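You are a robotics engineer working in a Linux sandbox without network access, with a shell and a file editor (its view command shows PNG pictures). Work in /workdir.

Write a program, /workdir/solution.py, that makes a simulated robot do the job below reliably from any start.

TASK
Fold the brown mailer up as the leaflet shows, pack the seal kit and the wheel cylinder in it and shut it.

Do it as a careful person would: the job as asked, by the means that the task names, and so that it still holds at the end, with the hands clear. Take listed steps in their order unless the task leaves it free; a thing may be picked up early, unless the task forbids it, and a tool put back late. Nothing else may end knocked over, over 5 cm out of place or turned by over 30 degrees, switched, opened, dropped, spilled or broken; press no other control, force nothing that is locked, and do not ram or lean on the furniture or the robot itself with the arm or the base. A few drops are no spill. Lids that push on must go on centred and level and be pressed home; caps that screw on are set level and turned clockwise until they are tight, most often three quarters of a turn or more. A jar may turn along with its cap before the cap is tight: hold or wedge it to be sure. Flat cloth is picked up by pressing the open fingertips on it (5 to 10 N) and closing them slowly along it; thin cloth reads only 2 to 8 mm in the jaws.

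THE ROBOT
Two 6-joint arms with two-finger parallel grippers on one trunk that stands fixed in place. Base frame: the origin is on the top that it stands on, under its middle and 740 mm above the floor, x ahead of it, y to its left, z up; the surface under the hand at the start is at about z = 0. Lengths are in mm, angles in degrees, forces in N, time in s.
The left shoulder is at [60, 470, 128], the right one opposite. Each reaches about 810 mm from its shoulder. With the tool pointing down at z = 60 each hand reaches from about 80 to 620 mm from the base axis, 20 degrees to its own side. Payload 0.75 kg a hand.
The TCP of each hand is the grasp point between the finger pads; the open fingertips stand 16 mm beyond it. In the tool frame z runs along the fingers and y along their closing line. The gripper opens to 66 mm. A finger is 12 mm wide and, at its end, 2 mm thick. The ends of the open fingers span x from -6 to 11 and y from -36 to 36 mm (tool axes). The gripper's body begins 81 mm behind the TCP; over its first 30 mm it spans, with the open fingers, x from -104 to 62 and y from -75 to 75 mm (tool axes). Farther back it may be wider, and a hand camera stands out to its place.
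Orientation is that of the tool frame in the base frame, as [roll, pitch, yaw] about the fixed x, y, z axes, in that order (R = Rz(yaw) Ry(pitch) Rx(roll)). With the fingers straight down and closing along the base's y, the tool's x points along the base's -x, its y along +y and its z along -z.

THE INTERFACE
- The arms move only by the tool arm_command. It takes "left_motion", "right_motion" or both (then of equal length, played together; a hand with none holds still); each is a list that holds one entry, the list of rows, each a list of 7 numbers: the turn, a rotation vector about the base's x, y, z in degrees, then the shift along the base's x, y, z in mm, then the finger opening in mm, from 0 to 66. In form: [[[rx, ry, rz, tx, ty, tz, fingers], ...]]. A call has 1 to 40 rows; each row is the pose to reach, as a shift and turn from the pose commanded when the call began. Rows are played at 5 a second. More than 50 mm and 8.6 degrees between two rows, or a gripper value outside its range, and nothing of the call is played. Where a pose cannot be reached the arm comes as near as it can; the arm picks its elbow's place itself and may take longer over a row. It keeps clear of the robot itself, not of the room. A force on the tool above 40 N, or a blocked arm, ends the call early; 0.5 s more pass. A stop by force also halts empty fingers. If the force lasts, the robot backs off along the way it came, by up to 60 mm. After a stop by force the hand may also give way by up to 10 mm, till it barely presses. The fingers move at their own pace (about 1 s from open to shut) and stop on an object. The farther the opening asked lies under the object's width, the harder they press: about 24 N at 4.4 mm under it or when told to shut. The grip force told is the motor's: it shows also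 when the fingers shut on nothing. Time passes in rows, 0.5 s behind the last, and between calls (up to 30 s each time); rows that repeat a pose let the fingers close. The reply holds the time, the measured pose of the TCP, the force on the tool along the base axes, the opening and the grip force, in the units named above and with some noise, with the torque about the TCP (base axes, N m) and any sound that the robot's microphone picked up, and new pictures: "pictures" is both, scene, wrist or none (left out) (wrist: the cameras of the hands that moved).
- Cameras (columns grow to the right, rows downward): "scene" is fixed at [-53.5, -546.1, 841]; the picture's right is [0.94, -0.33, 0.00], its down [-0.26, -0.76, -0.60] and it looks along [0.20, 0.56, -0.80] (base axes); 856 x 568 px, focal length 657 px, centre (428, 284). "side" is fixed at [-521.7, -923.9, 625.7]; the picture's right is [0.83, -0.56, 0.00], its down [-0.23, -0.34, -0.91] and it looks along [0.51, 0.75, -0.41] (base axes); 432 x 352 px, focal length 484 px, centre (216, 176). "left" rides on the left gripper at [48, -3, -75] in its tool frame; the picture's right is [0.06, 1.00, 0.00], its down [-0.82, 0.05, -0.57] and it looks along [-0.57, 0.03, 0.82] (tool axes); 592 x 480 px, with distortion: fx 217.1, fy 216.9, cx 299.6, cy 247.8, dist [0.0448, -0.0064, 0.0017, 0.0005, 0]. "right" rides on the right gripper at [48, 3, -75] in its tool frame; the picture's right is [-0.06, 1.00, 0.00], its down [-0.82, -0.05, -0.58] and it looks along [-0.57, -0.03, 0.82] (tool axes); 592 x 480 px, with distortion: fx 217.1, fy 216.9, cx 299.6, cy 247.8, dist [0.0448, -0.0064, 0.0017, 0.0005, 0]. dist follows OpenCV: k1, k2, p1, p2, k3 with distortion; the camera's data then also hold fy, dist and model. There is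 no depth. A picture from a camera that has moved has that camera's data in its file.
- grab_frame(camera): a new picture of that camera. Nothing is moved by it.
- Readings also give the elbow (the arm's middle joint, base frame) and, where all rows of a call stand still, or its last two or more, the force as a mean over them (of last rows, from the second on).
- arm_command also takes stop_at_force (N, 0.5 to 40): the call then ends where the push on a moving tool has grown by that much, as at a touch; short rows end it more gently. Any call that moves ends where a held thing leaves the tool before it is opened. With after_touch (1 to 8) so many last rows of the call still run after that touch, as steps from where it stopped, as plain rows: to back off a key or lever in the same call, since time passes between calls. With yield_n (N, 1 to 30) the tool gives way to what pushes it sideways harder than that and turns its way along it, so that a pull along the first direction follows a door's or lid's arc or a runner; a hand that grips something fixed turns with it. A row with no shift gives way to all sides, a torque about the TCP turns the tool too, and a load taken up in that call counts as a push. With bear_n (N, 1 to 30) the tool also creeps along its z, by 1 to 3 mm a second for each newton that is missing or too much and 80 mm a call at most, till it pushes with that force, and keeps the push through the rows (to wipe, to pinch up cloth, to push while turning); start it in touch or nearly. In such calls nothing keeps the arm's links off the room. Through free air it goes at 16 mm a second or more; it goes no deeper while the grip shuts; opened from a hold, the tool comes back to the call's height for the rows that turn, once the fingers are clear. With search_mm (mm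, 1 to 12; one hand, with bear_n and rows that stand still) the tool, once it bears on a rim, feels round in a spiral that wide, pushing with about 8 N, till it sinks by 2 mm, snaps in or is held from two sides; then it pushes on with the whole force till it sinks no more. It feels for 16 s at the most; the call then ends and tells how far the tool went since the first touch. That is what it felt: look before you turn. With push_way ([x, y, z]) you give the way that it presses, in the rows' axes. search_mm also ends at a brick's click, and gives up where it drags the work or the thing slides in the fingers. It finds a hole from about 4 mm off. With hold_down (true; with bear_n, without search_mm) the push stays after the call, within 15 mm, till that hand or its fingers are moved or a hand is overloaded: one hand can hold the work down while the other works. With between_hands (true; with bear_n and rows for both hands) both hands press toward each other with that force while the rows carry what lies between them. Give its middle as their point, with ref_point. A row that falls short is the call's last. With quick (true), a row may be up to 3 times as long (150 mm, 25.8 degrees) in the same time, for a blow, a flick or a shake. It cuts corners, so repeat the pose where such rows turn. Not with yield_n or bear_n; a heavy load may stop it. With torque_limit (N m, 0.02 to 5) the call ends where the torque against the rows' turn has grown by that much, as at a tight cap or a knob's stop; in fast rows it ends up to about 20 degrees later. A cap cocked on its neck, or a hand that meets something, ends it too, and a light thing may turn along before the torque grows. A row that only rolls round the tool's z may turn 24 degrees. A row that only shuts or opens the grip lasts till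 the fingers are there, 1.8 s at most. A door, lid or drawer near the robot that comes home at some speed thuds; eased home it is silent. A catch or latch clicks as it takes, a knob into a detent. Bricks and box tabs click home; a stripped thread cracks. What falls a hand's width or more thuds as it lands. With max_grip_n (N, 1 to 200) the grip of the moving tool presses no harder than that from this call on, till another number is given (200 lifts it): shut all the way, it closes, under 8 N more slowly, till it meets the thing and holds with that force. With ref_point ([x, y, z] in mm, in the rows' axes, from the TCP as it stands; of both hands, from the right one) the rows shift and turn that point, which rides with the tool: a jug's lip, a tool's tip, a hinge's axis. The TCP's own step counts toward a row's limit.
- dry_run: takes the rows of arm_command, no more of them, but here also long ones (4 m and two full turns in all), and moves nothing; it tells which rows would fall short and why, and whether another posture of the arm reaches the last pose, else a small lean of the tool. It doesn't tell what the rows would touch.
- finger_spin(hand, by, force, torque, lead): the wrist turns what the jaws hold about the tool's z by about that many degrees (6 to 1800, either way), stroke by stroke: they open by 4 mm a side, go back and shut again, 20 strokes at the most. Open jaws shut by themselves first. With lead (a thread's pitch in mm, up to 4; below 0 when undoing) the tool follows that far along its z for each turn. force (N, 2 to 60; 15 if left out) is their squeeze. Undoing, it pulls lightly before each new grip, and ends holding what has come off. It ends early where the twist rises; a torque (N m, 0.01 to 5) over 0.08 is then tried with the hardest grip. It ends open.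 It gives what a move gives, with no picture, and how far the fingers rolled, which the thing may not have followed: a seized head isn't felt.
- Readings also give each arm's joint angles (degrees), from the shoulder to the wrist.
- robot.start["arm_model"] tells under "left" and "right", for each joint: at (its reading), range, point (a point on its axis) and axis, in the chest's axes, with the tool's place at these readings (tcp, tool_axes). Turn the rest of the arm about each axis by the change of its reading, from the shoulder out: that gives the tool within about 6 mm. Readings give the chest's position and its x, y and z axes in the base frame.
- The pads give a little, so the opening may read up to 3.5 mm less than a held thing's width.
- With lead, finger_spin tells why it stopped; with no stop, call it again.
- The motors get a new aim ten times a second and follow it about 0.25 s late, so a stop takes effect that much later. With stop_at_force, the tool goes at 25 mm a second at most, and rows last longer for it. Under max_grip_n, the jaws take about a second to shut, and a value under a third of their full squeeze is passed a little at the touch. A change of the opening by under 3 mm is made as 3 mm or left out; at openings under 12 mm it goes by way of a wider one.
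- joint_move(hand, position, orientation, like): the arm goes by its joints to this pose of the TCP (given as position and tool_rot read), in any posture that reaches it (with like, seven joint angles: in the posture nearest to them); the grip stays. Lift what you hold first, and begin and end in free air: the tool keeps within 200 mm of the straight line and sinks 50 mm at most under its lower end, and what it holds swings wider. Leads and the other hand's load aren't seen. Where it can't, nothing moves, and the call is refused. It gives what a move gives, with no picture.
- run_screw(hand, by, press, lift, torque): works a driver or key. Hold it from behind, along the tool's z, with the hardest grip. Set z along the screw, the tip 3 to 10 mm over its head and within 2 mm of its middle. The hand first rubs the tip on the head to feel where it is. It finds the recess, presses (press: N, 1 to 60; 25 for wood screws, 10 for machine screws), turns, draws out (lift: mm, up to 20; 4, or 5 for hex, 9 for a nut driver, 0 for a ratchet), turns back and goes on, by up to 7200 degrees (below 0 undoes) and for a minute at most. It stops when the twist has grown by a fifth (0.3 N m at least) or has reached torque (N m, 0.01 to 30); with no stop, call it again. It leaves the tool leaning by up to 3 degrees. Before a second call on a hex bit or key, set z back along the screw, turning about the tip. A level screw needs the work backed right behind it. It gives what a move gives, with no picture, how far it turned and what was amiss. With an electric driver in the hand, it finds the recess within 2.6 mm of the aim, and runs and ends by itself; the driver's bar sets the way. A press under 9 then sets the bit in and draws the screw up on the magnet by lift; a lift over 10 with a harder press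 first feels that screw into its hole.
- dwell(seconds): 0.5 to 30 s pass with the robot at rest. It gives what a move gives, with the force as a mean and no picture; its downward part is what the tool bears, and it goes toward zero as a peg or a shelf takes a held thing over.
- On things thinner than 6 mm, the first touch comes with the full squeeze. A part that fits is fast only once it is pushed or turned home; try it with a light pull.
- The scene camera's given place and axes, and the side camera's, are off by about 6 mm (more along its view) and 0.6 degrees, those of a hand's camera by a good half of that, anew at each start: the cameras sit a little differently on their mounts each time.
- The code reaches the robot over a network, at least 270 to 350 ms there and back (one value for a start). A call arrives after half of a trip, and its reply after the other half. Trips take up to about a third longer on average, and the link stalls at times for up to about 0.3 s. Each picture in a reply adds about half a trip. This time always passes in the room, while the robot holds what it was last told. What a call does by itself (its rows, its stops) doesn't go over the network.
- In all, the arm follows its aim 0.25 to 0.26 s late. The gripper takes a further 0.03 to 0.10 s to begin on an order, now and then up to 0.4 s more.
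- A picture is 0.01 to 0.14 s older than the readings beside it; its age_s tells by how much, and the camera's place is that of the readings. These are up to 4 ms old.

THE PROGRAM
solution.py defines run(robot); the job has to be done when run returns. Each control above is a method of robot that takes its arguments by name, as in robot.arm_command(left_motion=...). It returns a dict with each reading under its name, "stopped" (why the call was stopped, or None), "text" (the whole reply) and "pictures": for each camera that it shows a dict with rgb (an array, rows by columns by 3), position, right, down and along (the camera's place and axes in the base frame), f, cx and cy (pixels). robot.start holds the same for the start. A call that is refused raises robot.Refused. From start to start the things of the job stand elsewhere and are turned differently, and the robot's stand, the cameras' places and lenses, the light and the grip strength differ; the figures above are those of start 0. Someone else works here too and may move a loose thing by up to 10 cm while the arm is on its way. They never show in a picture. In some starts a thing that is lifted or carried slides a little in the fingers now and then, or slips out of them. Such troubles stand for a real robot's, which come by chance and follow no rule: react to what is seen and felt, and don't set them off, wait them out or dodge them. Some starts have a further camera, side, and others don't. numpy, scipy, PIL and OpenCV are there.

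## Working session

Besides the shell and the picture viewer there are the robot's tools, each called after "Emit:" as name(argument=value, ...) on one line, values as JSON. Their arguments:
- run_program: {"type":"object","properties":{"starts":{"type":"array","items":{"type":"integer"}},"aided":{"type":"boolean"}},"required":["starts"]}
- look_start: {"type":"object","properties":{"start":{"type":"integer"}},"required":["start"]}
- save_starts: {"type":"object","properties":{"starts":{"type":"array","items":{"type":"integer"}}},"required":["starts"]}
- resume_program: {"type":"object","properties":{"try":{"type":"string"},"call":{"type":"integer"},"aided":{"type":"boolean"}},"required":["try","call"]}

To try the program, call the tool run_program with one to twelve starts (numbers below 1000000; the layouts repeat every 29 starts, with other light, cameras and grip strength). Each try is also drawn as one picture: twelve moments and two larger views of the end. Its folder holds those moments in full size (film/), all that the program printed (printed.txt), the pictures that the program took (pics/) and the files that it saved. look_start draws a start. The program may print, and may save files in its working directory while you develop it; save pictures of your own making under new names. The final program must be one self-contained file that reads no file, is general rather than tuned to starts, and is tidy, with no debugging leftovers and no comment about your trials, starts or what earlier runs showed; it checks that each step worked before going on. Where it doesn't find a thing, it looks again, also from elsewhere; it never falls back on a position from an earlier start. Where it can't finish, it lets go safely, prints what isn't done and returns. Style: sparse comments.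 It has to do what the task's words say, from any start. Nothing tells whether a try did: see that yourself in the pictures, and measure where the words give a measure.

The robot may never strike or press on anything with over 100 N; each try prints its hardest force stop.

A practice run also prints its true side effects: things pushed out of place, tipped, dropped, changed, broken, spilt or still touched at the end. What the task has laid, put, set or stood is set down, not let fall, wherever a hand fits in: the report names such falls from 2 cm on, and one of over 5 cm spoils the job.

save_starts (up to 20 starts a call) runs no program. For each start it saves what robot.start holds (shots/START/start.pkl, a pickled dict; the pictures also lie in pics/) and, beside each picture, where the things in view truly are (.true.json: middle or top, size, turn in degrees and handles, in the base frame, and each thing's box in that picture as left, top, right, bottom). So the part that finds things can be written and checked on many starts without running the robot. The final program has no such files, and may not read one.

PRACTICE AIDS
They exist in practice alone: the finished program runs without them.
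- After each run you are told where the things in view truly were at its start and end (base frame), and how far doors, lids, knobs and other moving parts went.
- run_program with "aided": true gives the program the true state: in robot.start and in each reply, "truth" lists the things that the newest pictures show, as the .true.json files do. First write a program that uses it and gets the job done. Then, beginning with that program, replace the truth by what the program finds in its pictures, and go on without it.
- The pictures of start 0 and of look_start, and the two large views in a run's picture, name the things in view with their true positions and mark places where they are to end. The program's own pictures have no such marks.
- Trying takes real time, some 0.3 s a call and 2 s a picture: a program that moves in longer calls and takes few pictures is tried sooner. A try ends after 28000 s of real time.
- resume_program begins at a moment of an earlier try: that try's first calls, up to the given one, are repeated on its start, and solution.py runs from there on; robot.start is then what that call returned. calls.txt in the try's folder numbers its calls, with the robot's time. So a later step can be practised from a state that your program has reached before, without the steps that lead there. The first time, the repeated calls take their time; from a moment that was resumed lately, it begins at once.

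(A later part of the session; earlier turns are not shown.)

```bash
cd /workdir; cat dev/geo.py dev/box.py dev/arm.py
```

```text
import copy, itertools
import numpy as np, cv2
from scipy.spatial.transform import Rotation as Rot
A = lambda *v: np.array(v, float)
UP = A(0, 0, 1)
def unit(v):
    v = np.asarray(v, float); return v / np.maximum(np.linalg.norm(v, axis=-1, keepdims=True), 1e-9)
def rpy(v): return Rot.from_euler('xyz', v, degrees=True).as_matrix()
def rotv(v): return cv2.Rodrigues(np.radians(np.asarray(v, float)))[0]
def logr(R): return Rot.from_matrix(R).as_rotvec(degrees=True)
def Rz(a): return rotv([0, 0, a])
def grid(*axes): return np.array(list(itertools.product(*axes)), float)
def mirrored(half): return half + [(u, -v) for u, v in half[::-1] if v]
def panels():
    """name: (parent, point on the crease, way in which the flat panel points, outline)"""
    P = dict(base=(None, (0, 0), (1, 0), mirrored([(-51.5, 88.2), (51.5, 88.2)])),
             front=('base', (-51.5, 0), (-1, 0), mirrored([(-106, 0), (-109, 7.4), (-116.6, 10.5), (-116.6, 85), (-51.5, 85)])),
             back=('base', (51.5, 0), (1, 0), mirrored([(51.5, 85), (116.5, 85)])),
             lid=('back', (116.5, 0), (1, 0), mirrored([(116.5, 77), (216.1, 77)])),
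             tuck=('lid', (216.1, 0), (1, 0), mirrored([(216.1, 72.6), (255, 72.4), (263, 70), (268.5, 65.6), (272.3, 60), (274.2, 52)])))
    ear = [(54.5, 85), (58, 132.3), (98.4, 132.3), (113, 106.3), (114.8, 85)]
    wing = [(120, 77), (124.5, 97.7), (131.8, 108.4), (141, 118), (150.7, 126), (160.3, 132.8), (189.5, 132.9), (209, 77)]
    band = lambda w0, v0, w1, v1: [(-w0, v0), (-w1, v1), (w1, v1), (w0, v0)]
    for s, n in ((1, 'L'), (-1, 'R')):
        for name, parent, v, poly in (('fear', 'front', 85, [(-u, v) for u, v in ear]), ('bear', 'back', 85, ear), ('wing', 'lid', 77, wing),
                                      ('outer', 'base', 88.2, band(52.9, 88.2, 52.9, 153.2)), ('top', 'outer' + n, 153.2, band(48.7, 153.2, 48.7, 160)),
                                      ('inner', 'top' + n, 160, band(48.7, 160, 45.7, 223))):
            P[name + n] = (parent, (0, s * v), (0, s), [(u, s * v) for u, v in poly])
    return P
PANELS = panels()
class Mailer:
    """Pose and crease angles. Its frame: origin under the middle of the floor, u toward the lid, v to the left."""
    def __init__(s):
        s.p, s.yaw, s.angle = np.zeros(3), 0., dict.fromkeys(PANELS, 0.)
    def at(s, *p): return s.p + Rz(s.yaw) @ A(*p)
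    def way(s, *p): return Rz(s.yaw) @ A(*p)
    def local(s, p): return (p - s.p) @ Rz(s.yaw)
    def aim(s, heading, tilt, roll=0): return aim(heading + s.yaw, tilt, roll)
    def frames(s, **angle):
        F = {}
        for name, (parent, at, out, _) in PANELS.items():
            if parent is None: F[name] = Rz(s.yaw), s.p; continue
            R, t = F[parent]; h = A(*at, 1.5); Q = rotv(A(out[1], -out[0], 0) * angle.get(name, s.angle[name]))
            F[name] = R @ Q, t + R @ (h - Q @ h)
        return F
    def on(s, name, u, v, z=1.5, **angle):
        R, t = s.frames(**angle)[name]; return R @ A(u, v, z) + t
def frame(z, x):
    z = unit(z); x = unit(np.asarray(x, float) - z * np.dot(x, z))
    return np.column_stack([x, np.cross(z, x), z])
DOWN = frame([0, 0, -1], [-1, 0, 0])
def aim(heading, tilt, roll=0):
    """Fingers lean by tilt from straight down toward heading; at roll 0 they close across that heading."""
    return Rz(heading) @ rotv([0, -tilt, 0]) @ Rz(roll) @ DOWN
JOINTS = [0, 1, 3, 4, 5, 6]
TIP = A(2., 0, 16)
class Kin:
    def __init__(s, m, chest):
        s.q0 = A(*m['at'])[JOINTS]; s.range = np.array(m['range'], float)[JOINTS] + (1.5, -1.5)
        s.axis = [unit(m['axis'][j]) for j in JOINTS]; s.point = [A(*m['point'][j]) + chest for j in JOINTS]
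        s.tcp = A(*m['tcp']) + chest
        U, _, V = np.linalg.svd(np.array(m['tool_axes'], float).T); s.tool = U @ V
    def warped(s, e):
        """The same arm with errors in the zeros of its joints, and with its foot shifted and tilted."""
        k = copy.copy(s); Q = rotv(e[9:12]); move = lambda p: Q @ (p - s.point[0]) + s.point[0] + e[6:9]
        k.q0, k.axis, k.point, k.tcp, k.tool = s.q0 - e[:6], [Q @ a for a in s.axis], [move(p) for p in s.point], move(s.tcp), Q @ s.tool
        return k
    def fk(s, q, full=False):
        R, t, ax, pt = np.eye(3), np.zeros(3), [], []
        for a0, p0, d in zip(s.axis, s.point, q - s.q0):
            a, p = R @ a0, R @ p0 + t; ax.append(a); pt.append(p)
            Q = rotv(a * d); R = Q @ R; t = Q @ (t - p) + p
        p, R = R @ s.tcp + t, R @ s.tool
        if not full: return p, R
        ax, pt = np.array(ax), np.array(pt)
        return p, R, np.r_[np.radians(np.cross(ax, p - pt)).T, ax.T], pt
    def ik(s, p, R, q, turn=3, off=A(0, 0, 0)):
        W = A(1, 1, 1, turn, turn, turn)
        for _ in range(60):
            p1, R1, J, _ = s.fk(q, True); p1 = p1 + R1 @ off
            if off.any(): J[:3] += np.radians(np.cross(J[3:].T, R1 @ off)).T
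            e = np.r_[p - p1, np.degrees(cv2.Rodrigues(R @ R1.T)[0].ravel())] * W
            if np.abs(e).max() < .02: break
            pull = (J.T @ (W * e)); J = J * W[:, None] * np.where(pull > 0, q < s.range[:, 1], q > s.range[:, 0]); d = np.linalg.solve(J.T @ J + np.eye(6) * .01, J.T @ e)
            q = np.clip(q + d * 15 / max(15, np.abs(d).max()), *s.range.T)
        return q, np.abs(e).max()
    def solve(s, p, R):
        """Joint angles for a pose with the wrist bent downward, or None."""
        w = p - R[:, 2] * 200 - s.point[0]; w0 = s.point[4] - s.point[0]
        q1 = s.q0[0] + s.axis[0][2] * ((np.degrees(np.arctan2(w[1], w[0]) - np.arctan2(w0[1], w0[0])) + 180) % 360 - 180)
        for q6 in (0, 120, -120):
            q, err = s.ik(p, R, A(q1, 10, 100, 0, 60, q6))
            if err < 1 and q[4] > 0 and abs(q[3]) < 150: return q
class Hand:
    def __init__(s, bot, name):
        s.bot, s.name = bot, name
        s.real = s.kin = Kin(bot.last['arm_model'][name], A(0, 0, round(bot.last['chest position'][2])))
        s.way = np.zeros(6); s.bias = np.zeros(6)
        s.drag = A(.22, 1., .45, .12, .18, .05); s.doubt = np.array([np.diag([.1, (.35 * f) ** 2]) for f in s.drag]); s.learnt = s.q()
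        s.aim = s.q(); s.cmd = s.kin.fk(s.aim + s.lead(s.aim))
        s.grip = float(np.clip(round(s.width()), 0, 66))
    def get(s, k): return np.array(s.bot.last[s.name + '_' + k], float)
    def width(s): return float(s.get('gripper_width'))
    def read(s): return s.get('position'), rpy(s.get('tool_rot'))
    def q(s):
        q = s.get('joint angles')[JOINTS]; p, R, J, _ = s.kin.fk(q, True); J = J[:3]
        return q + J.T @ np.linalg.solve(J @ J.T + np.eye(3) * .3, s.get('position') - p)
    def true(s): return s.real.fk(s.q())
    def tip(s, off=TIP):
        p, R = s.true(); return p + R @ off
    def lead(s, q):
        """How far the command has to run ahead of each joint: sag under the arm's weight and friction."""
        r = s.stretch(q)
        return A(0, -.55 * r, -.45, 0, -.05, 0) + s.drag * s.way * A(1, .35 + .75 * r, 1, 1, 1, 1) + s.bias
    def stretch(s, q):
        pt = s.kin.fk(q, True)[3]; return np.linalg.norm(pt[4, :2] - pt[0, :2]) / 450
    def learn(s):
        """Takes what the joints still lack, at rest in free air, into the estimates of sag and friction."""
        q = s.q(); miss = s.aim - q; moved = np.abs(q - s.learnt).max()
        for j, w in enumerate(s.way * A(1, .35 + .75 * s.stretch(q), 1, 1, 1, 1)):
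            P = s.doubt[j] + np.diag([.02 + min(moved, 40) * .002, .0005]); H = A(1, w); K = P @ H / (H @ P @ H)
            s.bias[j] = np.clip(s.bias[j] + K[0] * miss[j], -3, 3); s.drag[j] = np.clip(s.drag[j] + K[1] * miss[j], 0, 2); s.doubt[j] = P - np.outer(K, H @ P)
        s.aim = s.learnt = q
    def rebase(s):
        s.cmd = s.read(); s.aim = s.q(); s.way = np.zeros(6); s.bias = np.zeros(6)
    def sunk(s, by): s.cmd = s.cmd[0] + by, s.cmd[1]
    def aimed(s, off=TIP):
        p, R = s.real.fk(s.aim); return p + R @ off, R
    def rows(s, way, speed, turn, off):
        p, R = s.aimed(off); q = s.aim; g = s.grip; out = []
        for w in way:
            w = (*w, None, None)
            p1 = p if w[0] is None else np.asarray(w[0], float); R1 = R if w[1] is None else w[1]; g1 = g if w[2] is None else w[2]
            d = logr(R1 @ R.T)
            n = max(1, int(np.ceil(max(np.linalg.norm(p1 - p) / speed, np.linalg.norm(d) / turn) - 1e-3)))
            for k in range(1, n + 1):
                Rk = rotv(d * k / n) @ R; pk = p + (p1 - p) * k / n
                last = q; q, err = s.real.ik(pk - Rk @ off, Rk, q)
                if err > 1: log('UNREACHABLE', s.name, pk, q, err); q, err = s.real.ik(pk, Rk, last, .6, off)
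                if err > 20 or np.abs(q - last).max() > 60: raise Blocked
                out.append((q, g + (g1 - g) * k / n))
            p, R, g = p1, R1, g1
        return out
    def swing(s, p, R, grip, off=TIP):
        """Rows to a pose far off: the point goes straight, the wrist turns the way its joints allow."""
        q0, q1 = s.aim, s.real.solve(p - R @ off, R); p0 = s.aimed(off)[0]
        if q1 is None or abs(q1 - q0)[3:].max() < 60: return [(p, R, grip)]
        Rs = [s.real.fk(q0 + (q1 - q0) * t)[1] for t in np.linspace(0, 1, 9)]
        return [(p0 + (p - p0) * k / 8, Rs[k], grip) for k in range(1, 9)]
    def play(s, rows):
        p0, R0 = s.cmd; out = []
        for q, s.grip in rows:
            s.way = np.clip(s.way + (q - s.aim) / .08, -1, 1); s.aim = q
            p, R = s.kin.fk(q + s.lead(q)); step, turn = p - s.cmd[0], logr(R @ s.cmd[1].T)
            k = 1 / max(1, np.linalg.norm(step) / 49, np.linalg.norm(turn) / 8.5)
            s.cmd = p, R = s.cmd[0] + k * step, rotv(k * turn) @ s.cmd[1]
            out.append([*map(float, logr(R @ R0.T)), *map(float, p - p0), float(s.grip)])
        return [out]
class Blocked(Exception):
    """A move met something."""
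class Lost(Blocked):
    """The mailer is not where it was thought to be."""
class Failed(Exception):
    """A step cannot be done."""
DOWNWARD = dict(push_way=[0, 0, -1])
class Bot:
    def __init__(s, robot):
        s.r = robot; s.last = robot.start; s.box = Mailer(); s.holds = {}; s.seated, s.packed = set(), set(); s.clicks = 0; s.station = s.load = None
        s.L, s.R = s.hands = Hand(s, 'left'), Hand(s, 'right')
    def call(s, name, **a):
        r = getattr(s.r, name)(**a)
        if 'left_position' in r: s.last = r
        s.clicks += 'click' in r.get('text', '')
        return r
    def go(s, ways, speed=30, turn=6.5, hold=1, off=TIP, renew=True, **kw):
        """Moves hands through waypoints (place, orientation, opening). It goes on after a stop that was not their fault."""
        rows = {h: h.rows(w, speed, turn, off) for h, w in ways.items()}; n = max(len(v) for v in rows.values()) + hold; i = stops = 0
        for v in rows.values(): v += [v[-1]] * (n - len(v))
        while i < n:
            r = s.call('arm_command', **{h.name + '_motion': h.play(v[i:i + 40]) for h, v in rows.items()}, **kw)
            if not r['stopped']:
                for h in ways:
                    if h.name + ' hand out of reach' in r['text']: h.rebase()
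                i += 40; continue
            stops += 1; guilty = [h for h in s.hands if '(%s hand)' % h.name in r['text'] and 'left the tool' not in r['stopped']]
            for h in s.hands: h.rebase()
            for h in list(s.holds):
                tag, force = s.holds.pop(h)
                if h in ways: continue
                if renew and force: before = h.tip(); s.press([h], force * (.85 if h in guilty else 1), tag); s.box.p = s.box.p + (h.tip() - before) * (.8, .8, 0)
                else: s.holds[h] = None if tag != 'wall' else tag, 0
            if stops > 2 or any(h in ways for h in guilty): raise Blocked
            i += int(np.argmin(sum(np.array([np.abs(q - h.aim).max() for q, _ in v[i:i + 40]]) for h, v in rows.items())))
        return r
    def press(s, hands, force, tag):
        """Bears down on the work, and keeps doing so."""
        for f in force * A(1, .8, .6):
            try: s.go({h: [(None,)] for h in hands}, hold=7, bear_n=float(f), **DOWNWARD); break
            except Blocked: continue
        s.holds.update(dict.fromkeys(hands, (tag, f)))
    def holding(s, h, tag): return s.holds.get(h, (None,))[0] == tag
    def settle(s, goals, off=TIP, tol=1., n=3):
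        for _ in range(n):
            bad = {h: [g] for h, g in goals.items() if np.linalg.norm(h.tip(off) - g[0]) > tol}
            for h in goals: h.learn()
            if not bad: break
            s.go(bad, off=off)
    def resync(s, h):
        """Sets the commanded pose anew, in free air, after pressing has shifted it."""
        s.holds.pop(h, None); h.cmd = p, R = h.kin.fk(h.aim + h.lead(h.aim))
        try: s.call('joint_move', hand=h.name, position=[*map(float, p)], orientation=[*map(float, Rot.from_matrix(R).as_euler('xyz', degrees=True))])
        except s.r.Refused: log('REFUSED'); h.cmd = h.kin.fk(h.q() + h.lead(h.aim)); h.aim = h.q()
```

```bash
cd /workdir; cat dev/act.py dev/goods.py dev/dbg.py
```

```text
def pad(R, width): return finger(R, -UP, width)
def finger(R, way, width):
    """The tip of the finger that lies toward a way."""
    return TIP + A(0, width / 2, 0) * np.sign(R[:, 1] @ way + 1e-9)
def corners(R, width): return (grid((-6, 11), (-width / 2 - 2, width / 2 + 2), (16,)) - TIP) @ R.T
def sole(R, width=0):
    """The lowest point of the fingertips, from their middle."""
    C = corners(R, width); w = np.exp(C[:, 2].min() - C[:, 2]); return A(*(w @ C / w.sum())[:2], C[:, 2].min())
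def give(h):
    """How far the arm yields upward, in mm per N."""
    return .1 + .9 * (np.linalg.norm((h.tip() - h.kin.point[0])[:2]) / 600) ** 2
def travel(b, h, *poses, grip=0, off=TIP):
    for p, R in poses: b.go({h: h.swing(p, R, grip, off)}, off=off, hold=0)
def touch(b, h, p, R, off):
    """Sets a fingertip lightly on the table."""
    p = p + ((R @ (off - TIP))[2] - sole(R, h.grip)[2]) * UP
    b.go({h: [(p + 20 * UP, R), (p + 9 * UP,)]}, off=off, speed=8)
    b.settle({h: (p + 6 * UP, R)}, off=off, n=2)
    b.go({h: [(p - max(2, 3 * give(h)) * UP,)]}, off=off, speed=4)
    for _ in range(4):
        z = h.tip(off)[2]; b.go({h: [(h.aimed(off)[0] - 1.5 * UP,)]}, off=off)
        if z - h.tip(off)[2] < .4: break
    log('  touch', h.name[0], 'z %.1f give %.2f pen %.1f' % (h.tip(off)[2] - p[2], give(h), (h.tip(off) - h.aimed(off)[0])[2]), 'F', h.get('force'))
def hold(b, goals, force, tag):
    """Presses on the card with the fingertips."""
    low = {h: p - sole(R, h.grip) for h, (p, R) in goals.items()}
    b.go({h: [(low[h] + 24 * UP, goals[h][1]), (low[h] + 8 * UP,)] for h in goals}, speed=14)
    b.settle({h: (low[h] + 5 * UP, goals[h][1]) for h in goals}, tol=2, n=1)
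    b.go({h: [(low[h],)] for h in goals}, speed=4, hold=0); b.press(goals, force, tag)
    for h in goals: log('  hold', h.name[0], b.box.local(h.tip() - low[h] + b.box.p), 'F', h.get('force'))
def let_go(b, hands, by=60):
    """Lifts off the card. Shut fingertips rock on the way, as they can catch in it."""
    hands = [h for h in hands if h in b.holds]
    def way(h):
        p, R = h.tip(), h.aimed()[1]; rock = [(p + z * UP, R @ rotv([0, a, 0])) for z, a in ((8, 0), (14, 16), (21, -3)) if h.grip == 0]
        return rock + [(p + 25 * UP, R), (p + 25 * UP - (by - 25) * R[:, 2],)]
    lift = lambda: hands and b.go({h: way(h) for h in hands}, speed=20, turn=4, hold=0)
    try: lift()
    except Blocked: lift()
    for h in hands: b.resync(h)
def sink(b, h, z):
    """Lowers the hand in small steps till it rests on something, or down to z."""
    lag = lambda: h.tip()[2] - h.aimed()[0][2]; free = lag()
    while h.aimed()[0][2] > z and lag() < free + 2: b.go({h: [(h.aimed()[0] - 1.8 * UP,)]}, hold=0)
    log('  sank', h.tip(), 'lag %.1f %.1f' % (free, lag()), h.get('force'))
def back_out(b, h):
    """Draws a hand that is near the work back along its fingers."""
    for _ in range(3):
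        p, R = h.true(); b.holds.pop(h, None)
        if p[2] > 230 or np.linalg.norm(p - b.box.p) > 260 and p[2] > 90: break
        try:
            if h.get('gripper_force') > 4 and h.width() > 2: b.go({h: [(None, None, min(66, h.width() + 14))]}, hold=3, max_grip_n=200)
            b.go({h: [(h.tip() - 25 * R[:, 2],), (h.tip() - 75 * R[:, 2] + 10 * UP,)]}, speed=12, max_grip_n=200); break
        except Blocked: continue
    b.resync(h)
def follow(b, h, way, off=TIP, most=28, near=2.5, tries=3):
    """Goes through poses under load, one at a time, and leads by what the arm has yielded so far."""
    lag, start = np.zeros(3), b.box.p
    for k, (p, *rest) in enumerate(way + way[-1:] * tries):
        p = p + b.box.p - start
        b.go({h: [(p + lag, *rest)]}, speed=9, off=off, hold=0); lack = p - h.tip(off)
        if k >= len(way) - 1: log('    lack', lack @ Rz(b.box.yaw), 'lag', lag @ Rz(b.box.yaw), 'F', (h.get('force') @ Rz(b.box.yaw)).round(), 'other', (b.L if h is b.R else b.R).get('force').round())
        if k >= len(way) - 1 and np.linalg.norm(lack) < near: break
        lag = lag + .85 * lack; lag *= min(1, most / np.linalg.norm(lag))
def steer(b, h, way, loose=A(0, 0, 0), **kw):
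    """Like follow, but with time for the fingers at each pose. Along loose the hand may stay off."""
    lag, start = np.zeros(3), b.box.p
    for p, *rest in way:
        p = p + b.box.p - start; b.go({h: [(p + lag, *rest)]}, speed=10, **kw); lack = p - h.tip(); lag += .7 * (lack - loose * (loose @ lack)); peek(b, 'steer', h.name)
    return lag
def arc(at, a0, a1, step=9): return [at(a) for a in np.linspace(a0, a1, int(abs(a1 - a0) / step) + 2)[1:]]
def blend(m, a0, a1, R0, R1): return lambda a: m.aim(*(A(*R0) + (A(*R1) - R0) * np.clip((a - a0) / (a1 - a0), 0, 1)))
FLANKS = np.array([(x, y * (2 + .44 * d), -d) for d in np.arange(0, 60, 1.) for x in (min(-8, -5 - .33 * d), max(9, 5 + .33 * d)) for y in (-1, 1)])
def face(m, name, u, v, R, top=99, inner=False):
    """Where the shut fingertips are when they, or their flanks up to top above them, bear on a panel's outer (or inner) face, for each angle of its crease."""
    _, _, out, shape = PANELS[name]; rest = max(np.dot(shape, out)) - np.dot((u, v), out)
    def at(a, **others):
        F, t = m.frames(**{name: a}, **others)[name]; n = F[:, 2] * (-1 if inner else 1); Q = R(a) if callable(R) else R; P = FLANKS @ Q.T
        return F @ A(u, v, 3 * inner) + t - n * (P @ n)[(P @ F @ A(*out, 0) < rest) & (P[:, 2] < top)].max(), Q
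    return at
def clasp(b, h, pose):
    """Takes an upright wall in the jaws from above."""
    p, Q = pose(); travel(b, h, (p - 80 * Q[:, 2], Q), grip=40); look(b); p, Q = pose()
    b.settle({h: (p - 45 * Q[:, 2], Q)}, n=2); b.go({h: [(p,)]}, speed=12); b.settle({h: (p, Q)}, n=1, tol=2); b.go({h: [(None, None, 0)]}, hold=6)
def unclasp(b, h):
    b.go({h: [(None, None, 36)]}, hold=3); b.go({h: [(h.tip() - 80 * h.true()[1][:, 2],)]}, speed=15, hold=0); b.resync(h)
STATIONS = dict(back=(148, 166, 53), front=(270, 158, 11), R=(236, 162, 8), L=(264, 58, 0))
def carry(b, h, pose, station, slack=6, **expect):
    """Slides the mailer to a station by one of its walls. The wall bends before the mailer follows, so a second try aims beyond."""
    m, b.station = b.box, station; x, y, yaw = STATIONS[station]; lead = np.zeros(3)
    for k in range(5):
        miss = A(x, y, 0) - m.p
        if abs(yaw - m.yaw) < 2.5 + k and np.linalg.norm(miss) < slack + 3 * k: return
        if k == 4: raise Failed
        if k: lead += .7 * miss * min(1, 25 / np.linalg.norm(miss))
        clasp(b, h, pose); before = A(*m.p[:2], m.yaw); R = Rz(yaw - m.yaw); goal = A(x, y, 1.5) + lead + R @ (h.tip() - m.p), R @ h.aimed()[1]
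        b.go({h: [goal]}, speed=14, turn=3.5); b.settle({h: goal}, n=1, tol=2); show(b, 'carried', h); unclasp(b, h); look(b, place=A(x, y, yaw), was=before, **expect)
class Side:
    """The mailer as seen for the work on one side. Figures are given for the right one and mirrored for the left."""
    def __init__(s, b, end):
        s.m, s.end, s.k = b.box, end, 1 if end == 'R' else -1; s.work, s.hold = (b.R, b.L)[::s.k]
    def n(s, name): return name if name in PANELS else name + s.end
    def all(s, **angles): return {s.n(k): a for k, a in angles.items()}
    def at(s, u, v, z): return s.m.at(u, v * s.k, z)
    def way(s, u, v, z): return s.m.way(u, v * s.k, z)
    def aim(s, heading, tilt, roll): return s.m.aim(heading * s.k, tilt, roll * s.k)
    def on(s, name, u, v, z=1.5, **angles): return s.m.on(s.n(name), u, v * s.k, z, **s.all(**angles))
    def face(s, name, u, v, R, **kw): return face(s.m, s.n(name), u, v * s.k, R, **kw)
    def angle(s, name): return s.m.angle[s.n(name)]
KIT, CYLINDER = 'seal kit', 'wheel cylinder'
OUTLINE = {KIT: (73, 47, 8), CYLINDER: (76, 28, 13)}
def plan(v, centre, yaw, half):
    """Blue light and brownness of a picture as seen from above, on the level of centre and turned by yaw, a pixel to the mm."""
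    R = Rz(yaw); H = v.M.T @ np.c_[R[:, :2], centre - R @ A(half, half, 0) - v.p]
    flat = cv2.GaussianBlur(cv2.warpPerspective(v.img, H, (2 * half + 1,) * 2, flags=cv2.INTER_LINEAR | cv2.WARP_INVERSE_MAP, borderValue=(np.nan,) * 3), (5, 5), 0)
    return flat[..., 0] - flat[..., 1] / 5, flat[..., 1]
def locate(v, name, near, reach):
    """Looks for patches of the thing's size that are less brown than the wood round them. near is on the level that it lies on. Returns places and yaws, the likeliest first."""
    length, width, height = OUTLINE[name]; half = int(reach + 50); blue, brown = plan(v, near + height * UP, 0, half); seen = np.isfinite(brown); found = []
    if seen.sum() < 3000: return []
    unseen = cv2.dilate(np.uint8(~seen), np.ones((7, 7)))
    for cut in np.percentile(brown[seen], 70) - A(.2, .35, .5, .65):
        cool = cv2.morphologyEx(np.uint8(brown < cut), cv2.MORPH_OPEN, cv2.getStructuringElement(cv2.MORPH_ELLIPSE, (13, 13)))
        for c in cv2.findContours(cool, cv2.RETR_EXTERNAL, cv2.CHAIN_APPROX_NONE)[0]:
            M = cv2.moments(c)
            if not .6 < M['m00'] / length / width < 1.6: continue
            patch = cv2.fillPoly(cool * 0, [c], 1); ring = (cv2.dilate(patch, np.ones((21, 21))) > patch) & seen; shine = np.nanpercentile(blue[patch > 0], 20) - np.median(blue[ring])
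            if (shine > 0) != (name == KIT): continue
            yaw = np.degrees(np.arctan2(2 * M['mu11'], M['mu20'] - M['mu02'])) / 2; size = np.ptp(c[:, 0] @ Rz(yaw)[:2, :2], axis=0) + 1
            misfit = np.hypot(*(size - (length, width)) / (12, 7)) + 5 * max(0, .8 - M['m00'] / size.prod()) + 5 * unseen[c[:, 0, 1], c[:, 0, 0]].mean()
            found.append((misfit, near + A(M['m10'], M['m01'], 0) / M['m00'] - A(half, half, 0), yaw))
    return [place for misfit, *place in sorted(found, key=lambda k: k[0]) if misfit < 2]
def slide(v, name, centre, yaw):
    """How far along its length a held thing lies from centre, which is under its middle. It has to hang over card."""
    length, height = {KIT: (72, 16), CYLINDER: (86, 14)}[name]; brown = plan(v, centre + height * UP, yaw, 80)[1][78:83].mean(0); shifts = np.arange(-24, 25)
    rise = lambda x: np.clip(np.nan_to_num(brown[x + 1:x + 6].mean() - brown[x - 5:x].mean()), -.4, .4)
    score = np.array([rise(80 + d + length // 2) - rise(80 + d - length // 2) for d in shifts]) - .004 * np.abs(shifts)
    return shifts[score.argmax()] if score.max() > .3 else 0
import pickle, os, json
LOG = open('log.txt', 'w')
np.set_printoptions(precision=1, suppress=True, linewidth=200)
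def log(*a): print(*a, file=LOG, flush=True)
MOCK = os.getcwd().startswith('/tmp/mock')
WATCH, ALL = False, ('scene', 'left', 'right')
TRUTH, KEEP, N, STEP = {}, {}, [0], ['']
NAMES = {'front wall': 'front', 'back wall': 'back', 'lid': 'lid', 'tuck flap': 'tuck'}
for _s, _n in (('left', 'L'), ('right', 'R')):
    NAMES.update({_s + k: v + _n for k, v in ((' front ear', 'fear'), (' back ear', 'bear'), (' lid wing', 'wing'), (' outer wall', 'outer'), (' wall top', 'top'), (' inner wall', 'inner'))})
KNOWN = tuple(h + k + ':' for h in ('left_', 'right_') for k in ('position', 'tool_rot', 'force', 'torque', 'gripper_width', 'gripper_force', 'joint angles', 'elbow')) + ('time_s', 'chest', 'taken', 'stops so', 'left_mean', 'right_mean', 'left joints allow', 'right joints allow', 'left_still', 'right_still')
def take(r):
    for x in r.get('truth') or []:
        k = x['name'].replace('brown mailer ', ''); TRUTH[NAMES.get(k, k)] = x
_call = Bot.call
def _logged(s, name, **a):
    N[0] += 1; r = _call(s, name, **a); take(r)
    if name == 'grab_frame' and STEP[0] == 'start' and not MOCK: pickle.dump((r, s.last), open('%03d_tour_%s.pkl' % (N[0], a['camera']), 'wb'))
    if name == 'grab_frame' and KEEP and not MOCK: pickle.dump((r, dict(s.last, step=STEP[0], **KEEP)), open('%03d_%s_%s.pkl' % (N[0], KEEP['tag'], a['camera']), 'wb'))
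    for l in r.get('text', '').split('\n'):
        if l and not l.startswith(KNOWN) and name != 'grab_frame' and not MOCK: log(N[0], '>>', l.replace('; the commanded pose is now the measured one', '').replace('(the readings are from after the stop)', '')[:230])
    return r
Bot.call = _logged
def show(b, tag, *hs, off=TIP):
    m = b.box
    for h in hs or (b.L, b.R):
        log(N[0], tag, h.name[0], 'tip', m.local(h.tip(off)), 'err', (h.tip(off) - h.aimed(off)[0]) @ Rz(m.yaw), 'F', (h.get('force') @ Rz(m.yaw)).round(), 'w', h.width())
def snap(b, tag, cams, **info):
    TRUTH.clear()
    for c in cams:
        r = b.call('grab_frame', camera=c)
        pickle.dump((r, dict(b.last, step=STEP[0], box=copy.deepcopy(vars(b.box)), holds=[h.name for h in b.holds], **info)), open('%03d_%s_%s.pkl' % (N[0], tag, c), 'wb'))
    t = TRUTH.get('brown mailer')
    log(N[0], tag, 't', b.last['time_s'], t and (t['centre'], t['yaw'] + 90, t['tilt']), ' '.join('%s=%.0f' % (k, TRUTH[k]['now']) for k in PANELS if abs(TRUTH.get(k, {}).get('now', 0)) >= 1.5))
def peek(b, tag, *cams, **expect):
    if MOCK: b.r.expect(b, STEP[0] + ':' + tag, expect)
    elif WATCH or tag in ALWAYS: snap(b, tag, cams or ('scene',))
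def pin(b, place):
    t = TRUTH.get('brown mailer'); log('  free place', place.x, t and (t['centre'], t['yaw'] + 90))
    if t and PIN: place.mean = A(*t['centre'][:2], place.x[2] + (t['yaw'] + 90 - place.x[2] + 180) % 360 - 180); place.doubt = A(.3, .3, .3)
_look, _sight, _slide, _take_view = look, sight, slide, take_view
def look(b, doubt=12, place=None, was=None, others=(), **expect):
    m = b.box
    if MOCK: return b.r.expect(b, STEP[0] + ':look', dict(expect, **({} if place is None else dict(pose=place))))
    TRUTH.clear(); KEEP.update(tag='look', box=copy.deepcopy(vars(m)), holds=[h.name for h in b.holds], seated=set(b.seated), args=dict(doubt=doubt, place=place, was=was, others=others, **expect))
    try: _look(b, doubt, place, was, others, **expect)
    finally:
        KEEP.clear(); t = TRUTH.get('brown mailer'); now = {k: TRUTH[k]['now'] for k in PANELS if 'now' in TRUTH.get(k, {})} if t else m.angle
        log(N[0], 'look', 't', b.last['time_s'], (t['centre'], t['yaw'] + 90, t['tilt']) if t else ([*map(float, m.p.round())], round(m.yaw), 0), ' '.join('%s=%.0f' % x for x in now.items() if abs(x[1]) >= 1.5))
        if t:
            e = A(*((m.p - t['centre']) @ Rz(m.yaw))[:2], (m.yaw - t['yaw'] - 90 + 180) % 360 - 180)
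            bad = ['%s=%.0f/%.0f' % (k, m.angle[k], a) for k, a in now.items() if abs(m.angle[k] - a) > (3.5 if k in ('front', 'back') else 14 if k[:3] in ('top', 'inn') else 7)]
            log('  WRONG' if bad or np.abs(e).max() > 3.5 else '  fine', e, *bad)
def true_place(b, name):
    t = TRUTH.get(name) or {t['name']: t for t in b.r.start.get('truth') or []}.get(name)
    return t and [A(*t['centre'][:2], BOARD if t['centre'][2] > 18 else 3) + Rz(t['yaw']) @ A(0, 6.5 * (name != KIT), 0), t['yaw']]
def sight(b, name, near, reach):
    if MOCK: peek(b, 'sight'); return [true_place(b, name)]
    KEEP.update(tag='sight', name=name, near=near, reach=reach); r = _sight(b, name, near, reach); KEEP.clear(); t = true_place(b, name)
    if r and t: log('  sight error', (r[0][0] - t[0]) @ Rz(t[1]), round((r[0][1] - t[1] + 90) % 180 - 90))
    return r
if MOCK: Hand.learn = lambda s: None; take_view = lambda *a: None; slide = lambda *a: 0; laden = lambda *a: True
def placed(b, name):
    peek(b, 'goods', 'right', 'scene'); log('  PLACED', name, TRUTH.get(name) and (b.box.local(A(*TRUTH[name]['centre'])), TRUTH[name]['yaw'], TRUTH[name]['tilt']))
def mock_start(b):
    b.rigs = {}
    for poses in TOUR: b.go({h: h.swing(A(*k[:3]), aim(*k[3:]), 66) for h, k in zip(b.hands, poses)}, speed=42, turn=7.8); peek(b, 'tour')
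ALWAYS, PIN, STOP = ('blocked', 'goods', 'lifted'), False, None
def run(robot):
    """Runs the steps; /workdir/resume.pkl (if there) is the state saved after one of them."""
    old = pickle.load(open('/workdir/resume.pkl', 'rb')) if os.path.exists('/workdir/resume.pkl') else None
    if old: robot.start.setdefault('arm_model', old['arm_model'])
    b = Bot(robot); model = robot.start['arm_model']; take(robot.start); todo = [(f.__name__ + e, f, e, g) for f, e, g in STEPS]; names = [k[0] for k in todo]
    if STOP: todo = todo[:names.index(STOP) + 1]
    if MOCK: robot.bot = b; todo[0] = ('start', mock_start, '', {})
    if old:
        b.rigs = {k: Guess(x, 1e-3) for k, x in old['rigs'].items()}
        for h in b.hands: vars(h).update(old[h.name]); h.real = h.kin.warped(b.rigs[h.name].x)
        vars(b.box).update(old['box']); vars(b).update(old['bot']); N[0] = old['n']; b.holds = {h: old['holds'][h.name] for h in b.hands if h.name in old['holds']}
        todo = todo[names.index(old['step']) + 1:]
        if MOCK: robot.place(old)
    for name, *step in todo:
        log('==', name); STEP[0] = name
        try: perform(b, *step)
        except Failed as e: log('FAILED', name); print('FAILED', name); MOCK or snap(b, 'failed', ('scene', 'left', 'right')); break
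        st = dict(step=name, n=N[0], arm_model=model, box=vars(b.box), last={k: v for k, v in b.last.items() if k != 'pictures'}, holds={h.name: k for h, k in b.holds.items()},
                  bot={k: v for k, v in vars(b).items() if k not in ('r', 'last', 'box', 'L', 'R', 'rigs', 'hands', 'holds')}, rigs={k: g.x for k, g in b.rigs.items()})
        for h in b.hands: st[h.name] = {k: v for k, v in vars(h).items() if k not in ('bot', 'kin', 'real')}
        pickle.dump(st, open('state_%s.pkl' % name, 'wb'))
    withdraw(b); peek(b, 'end')
```

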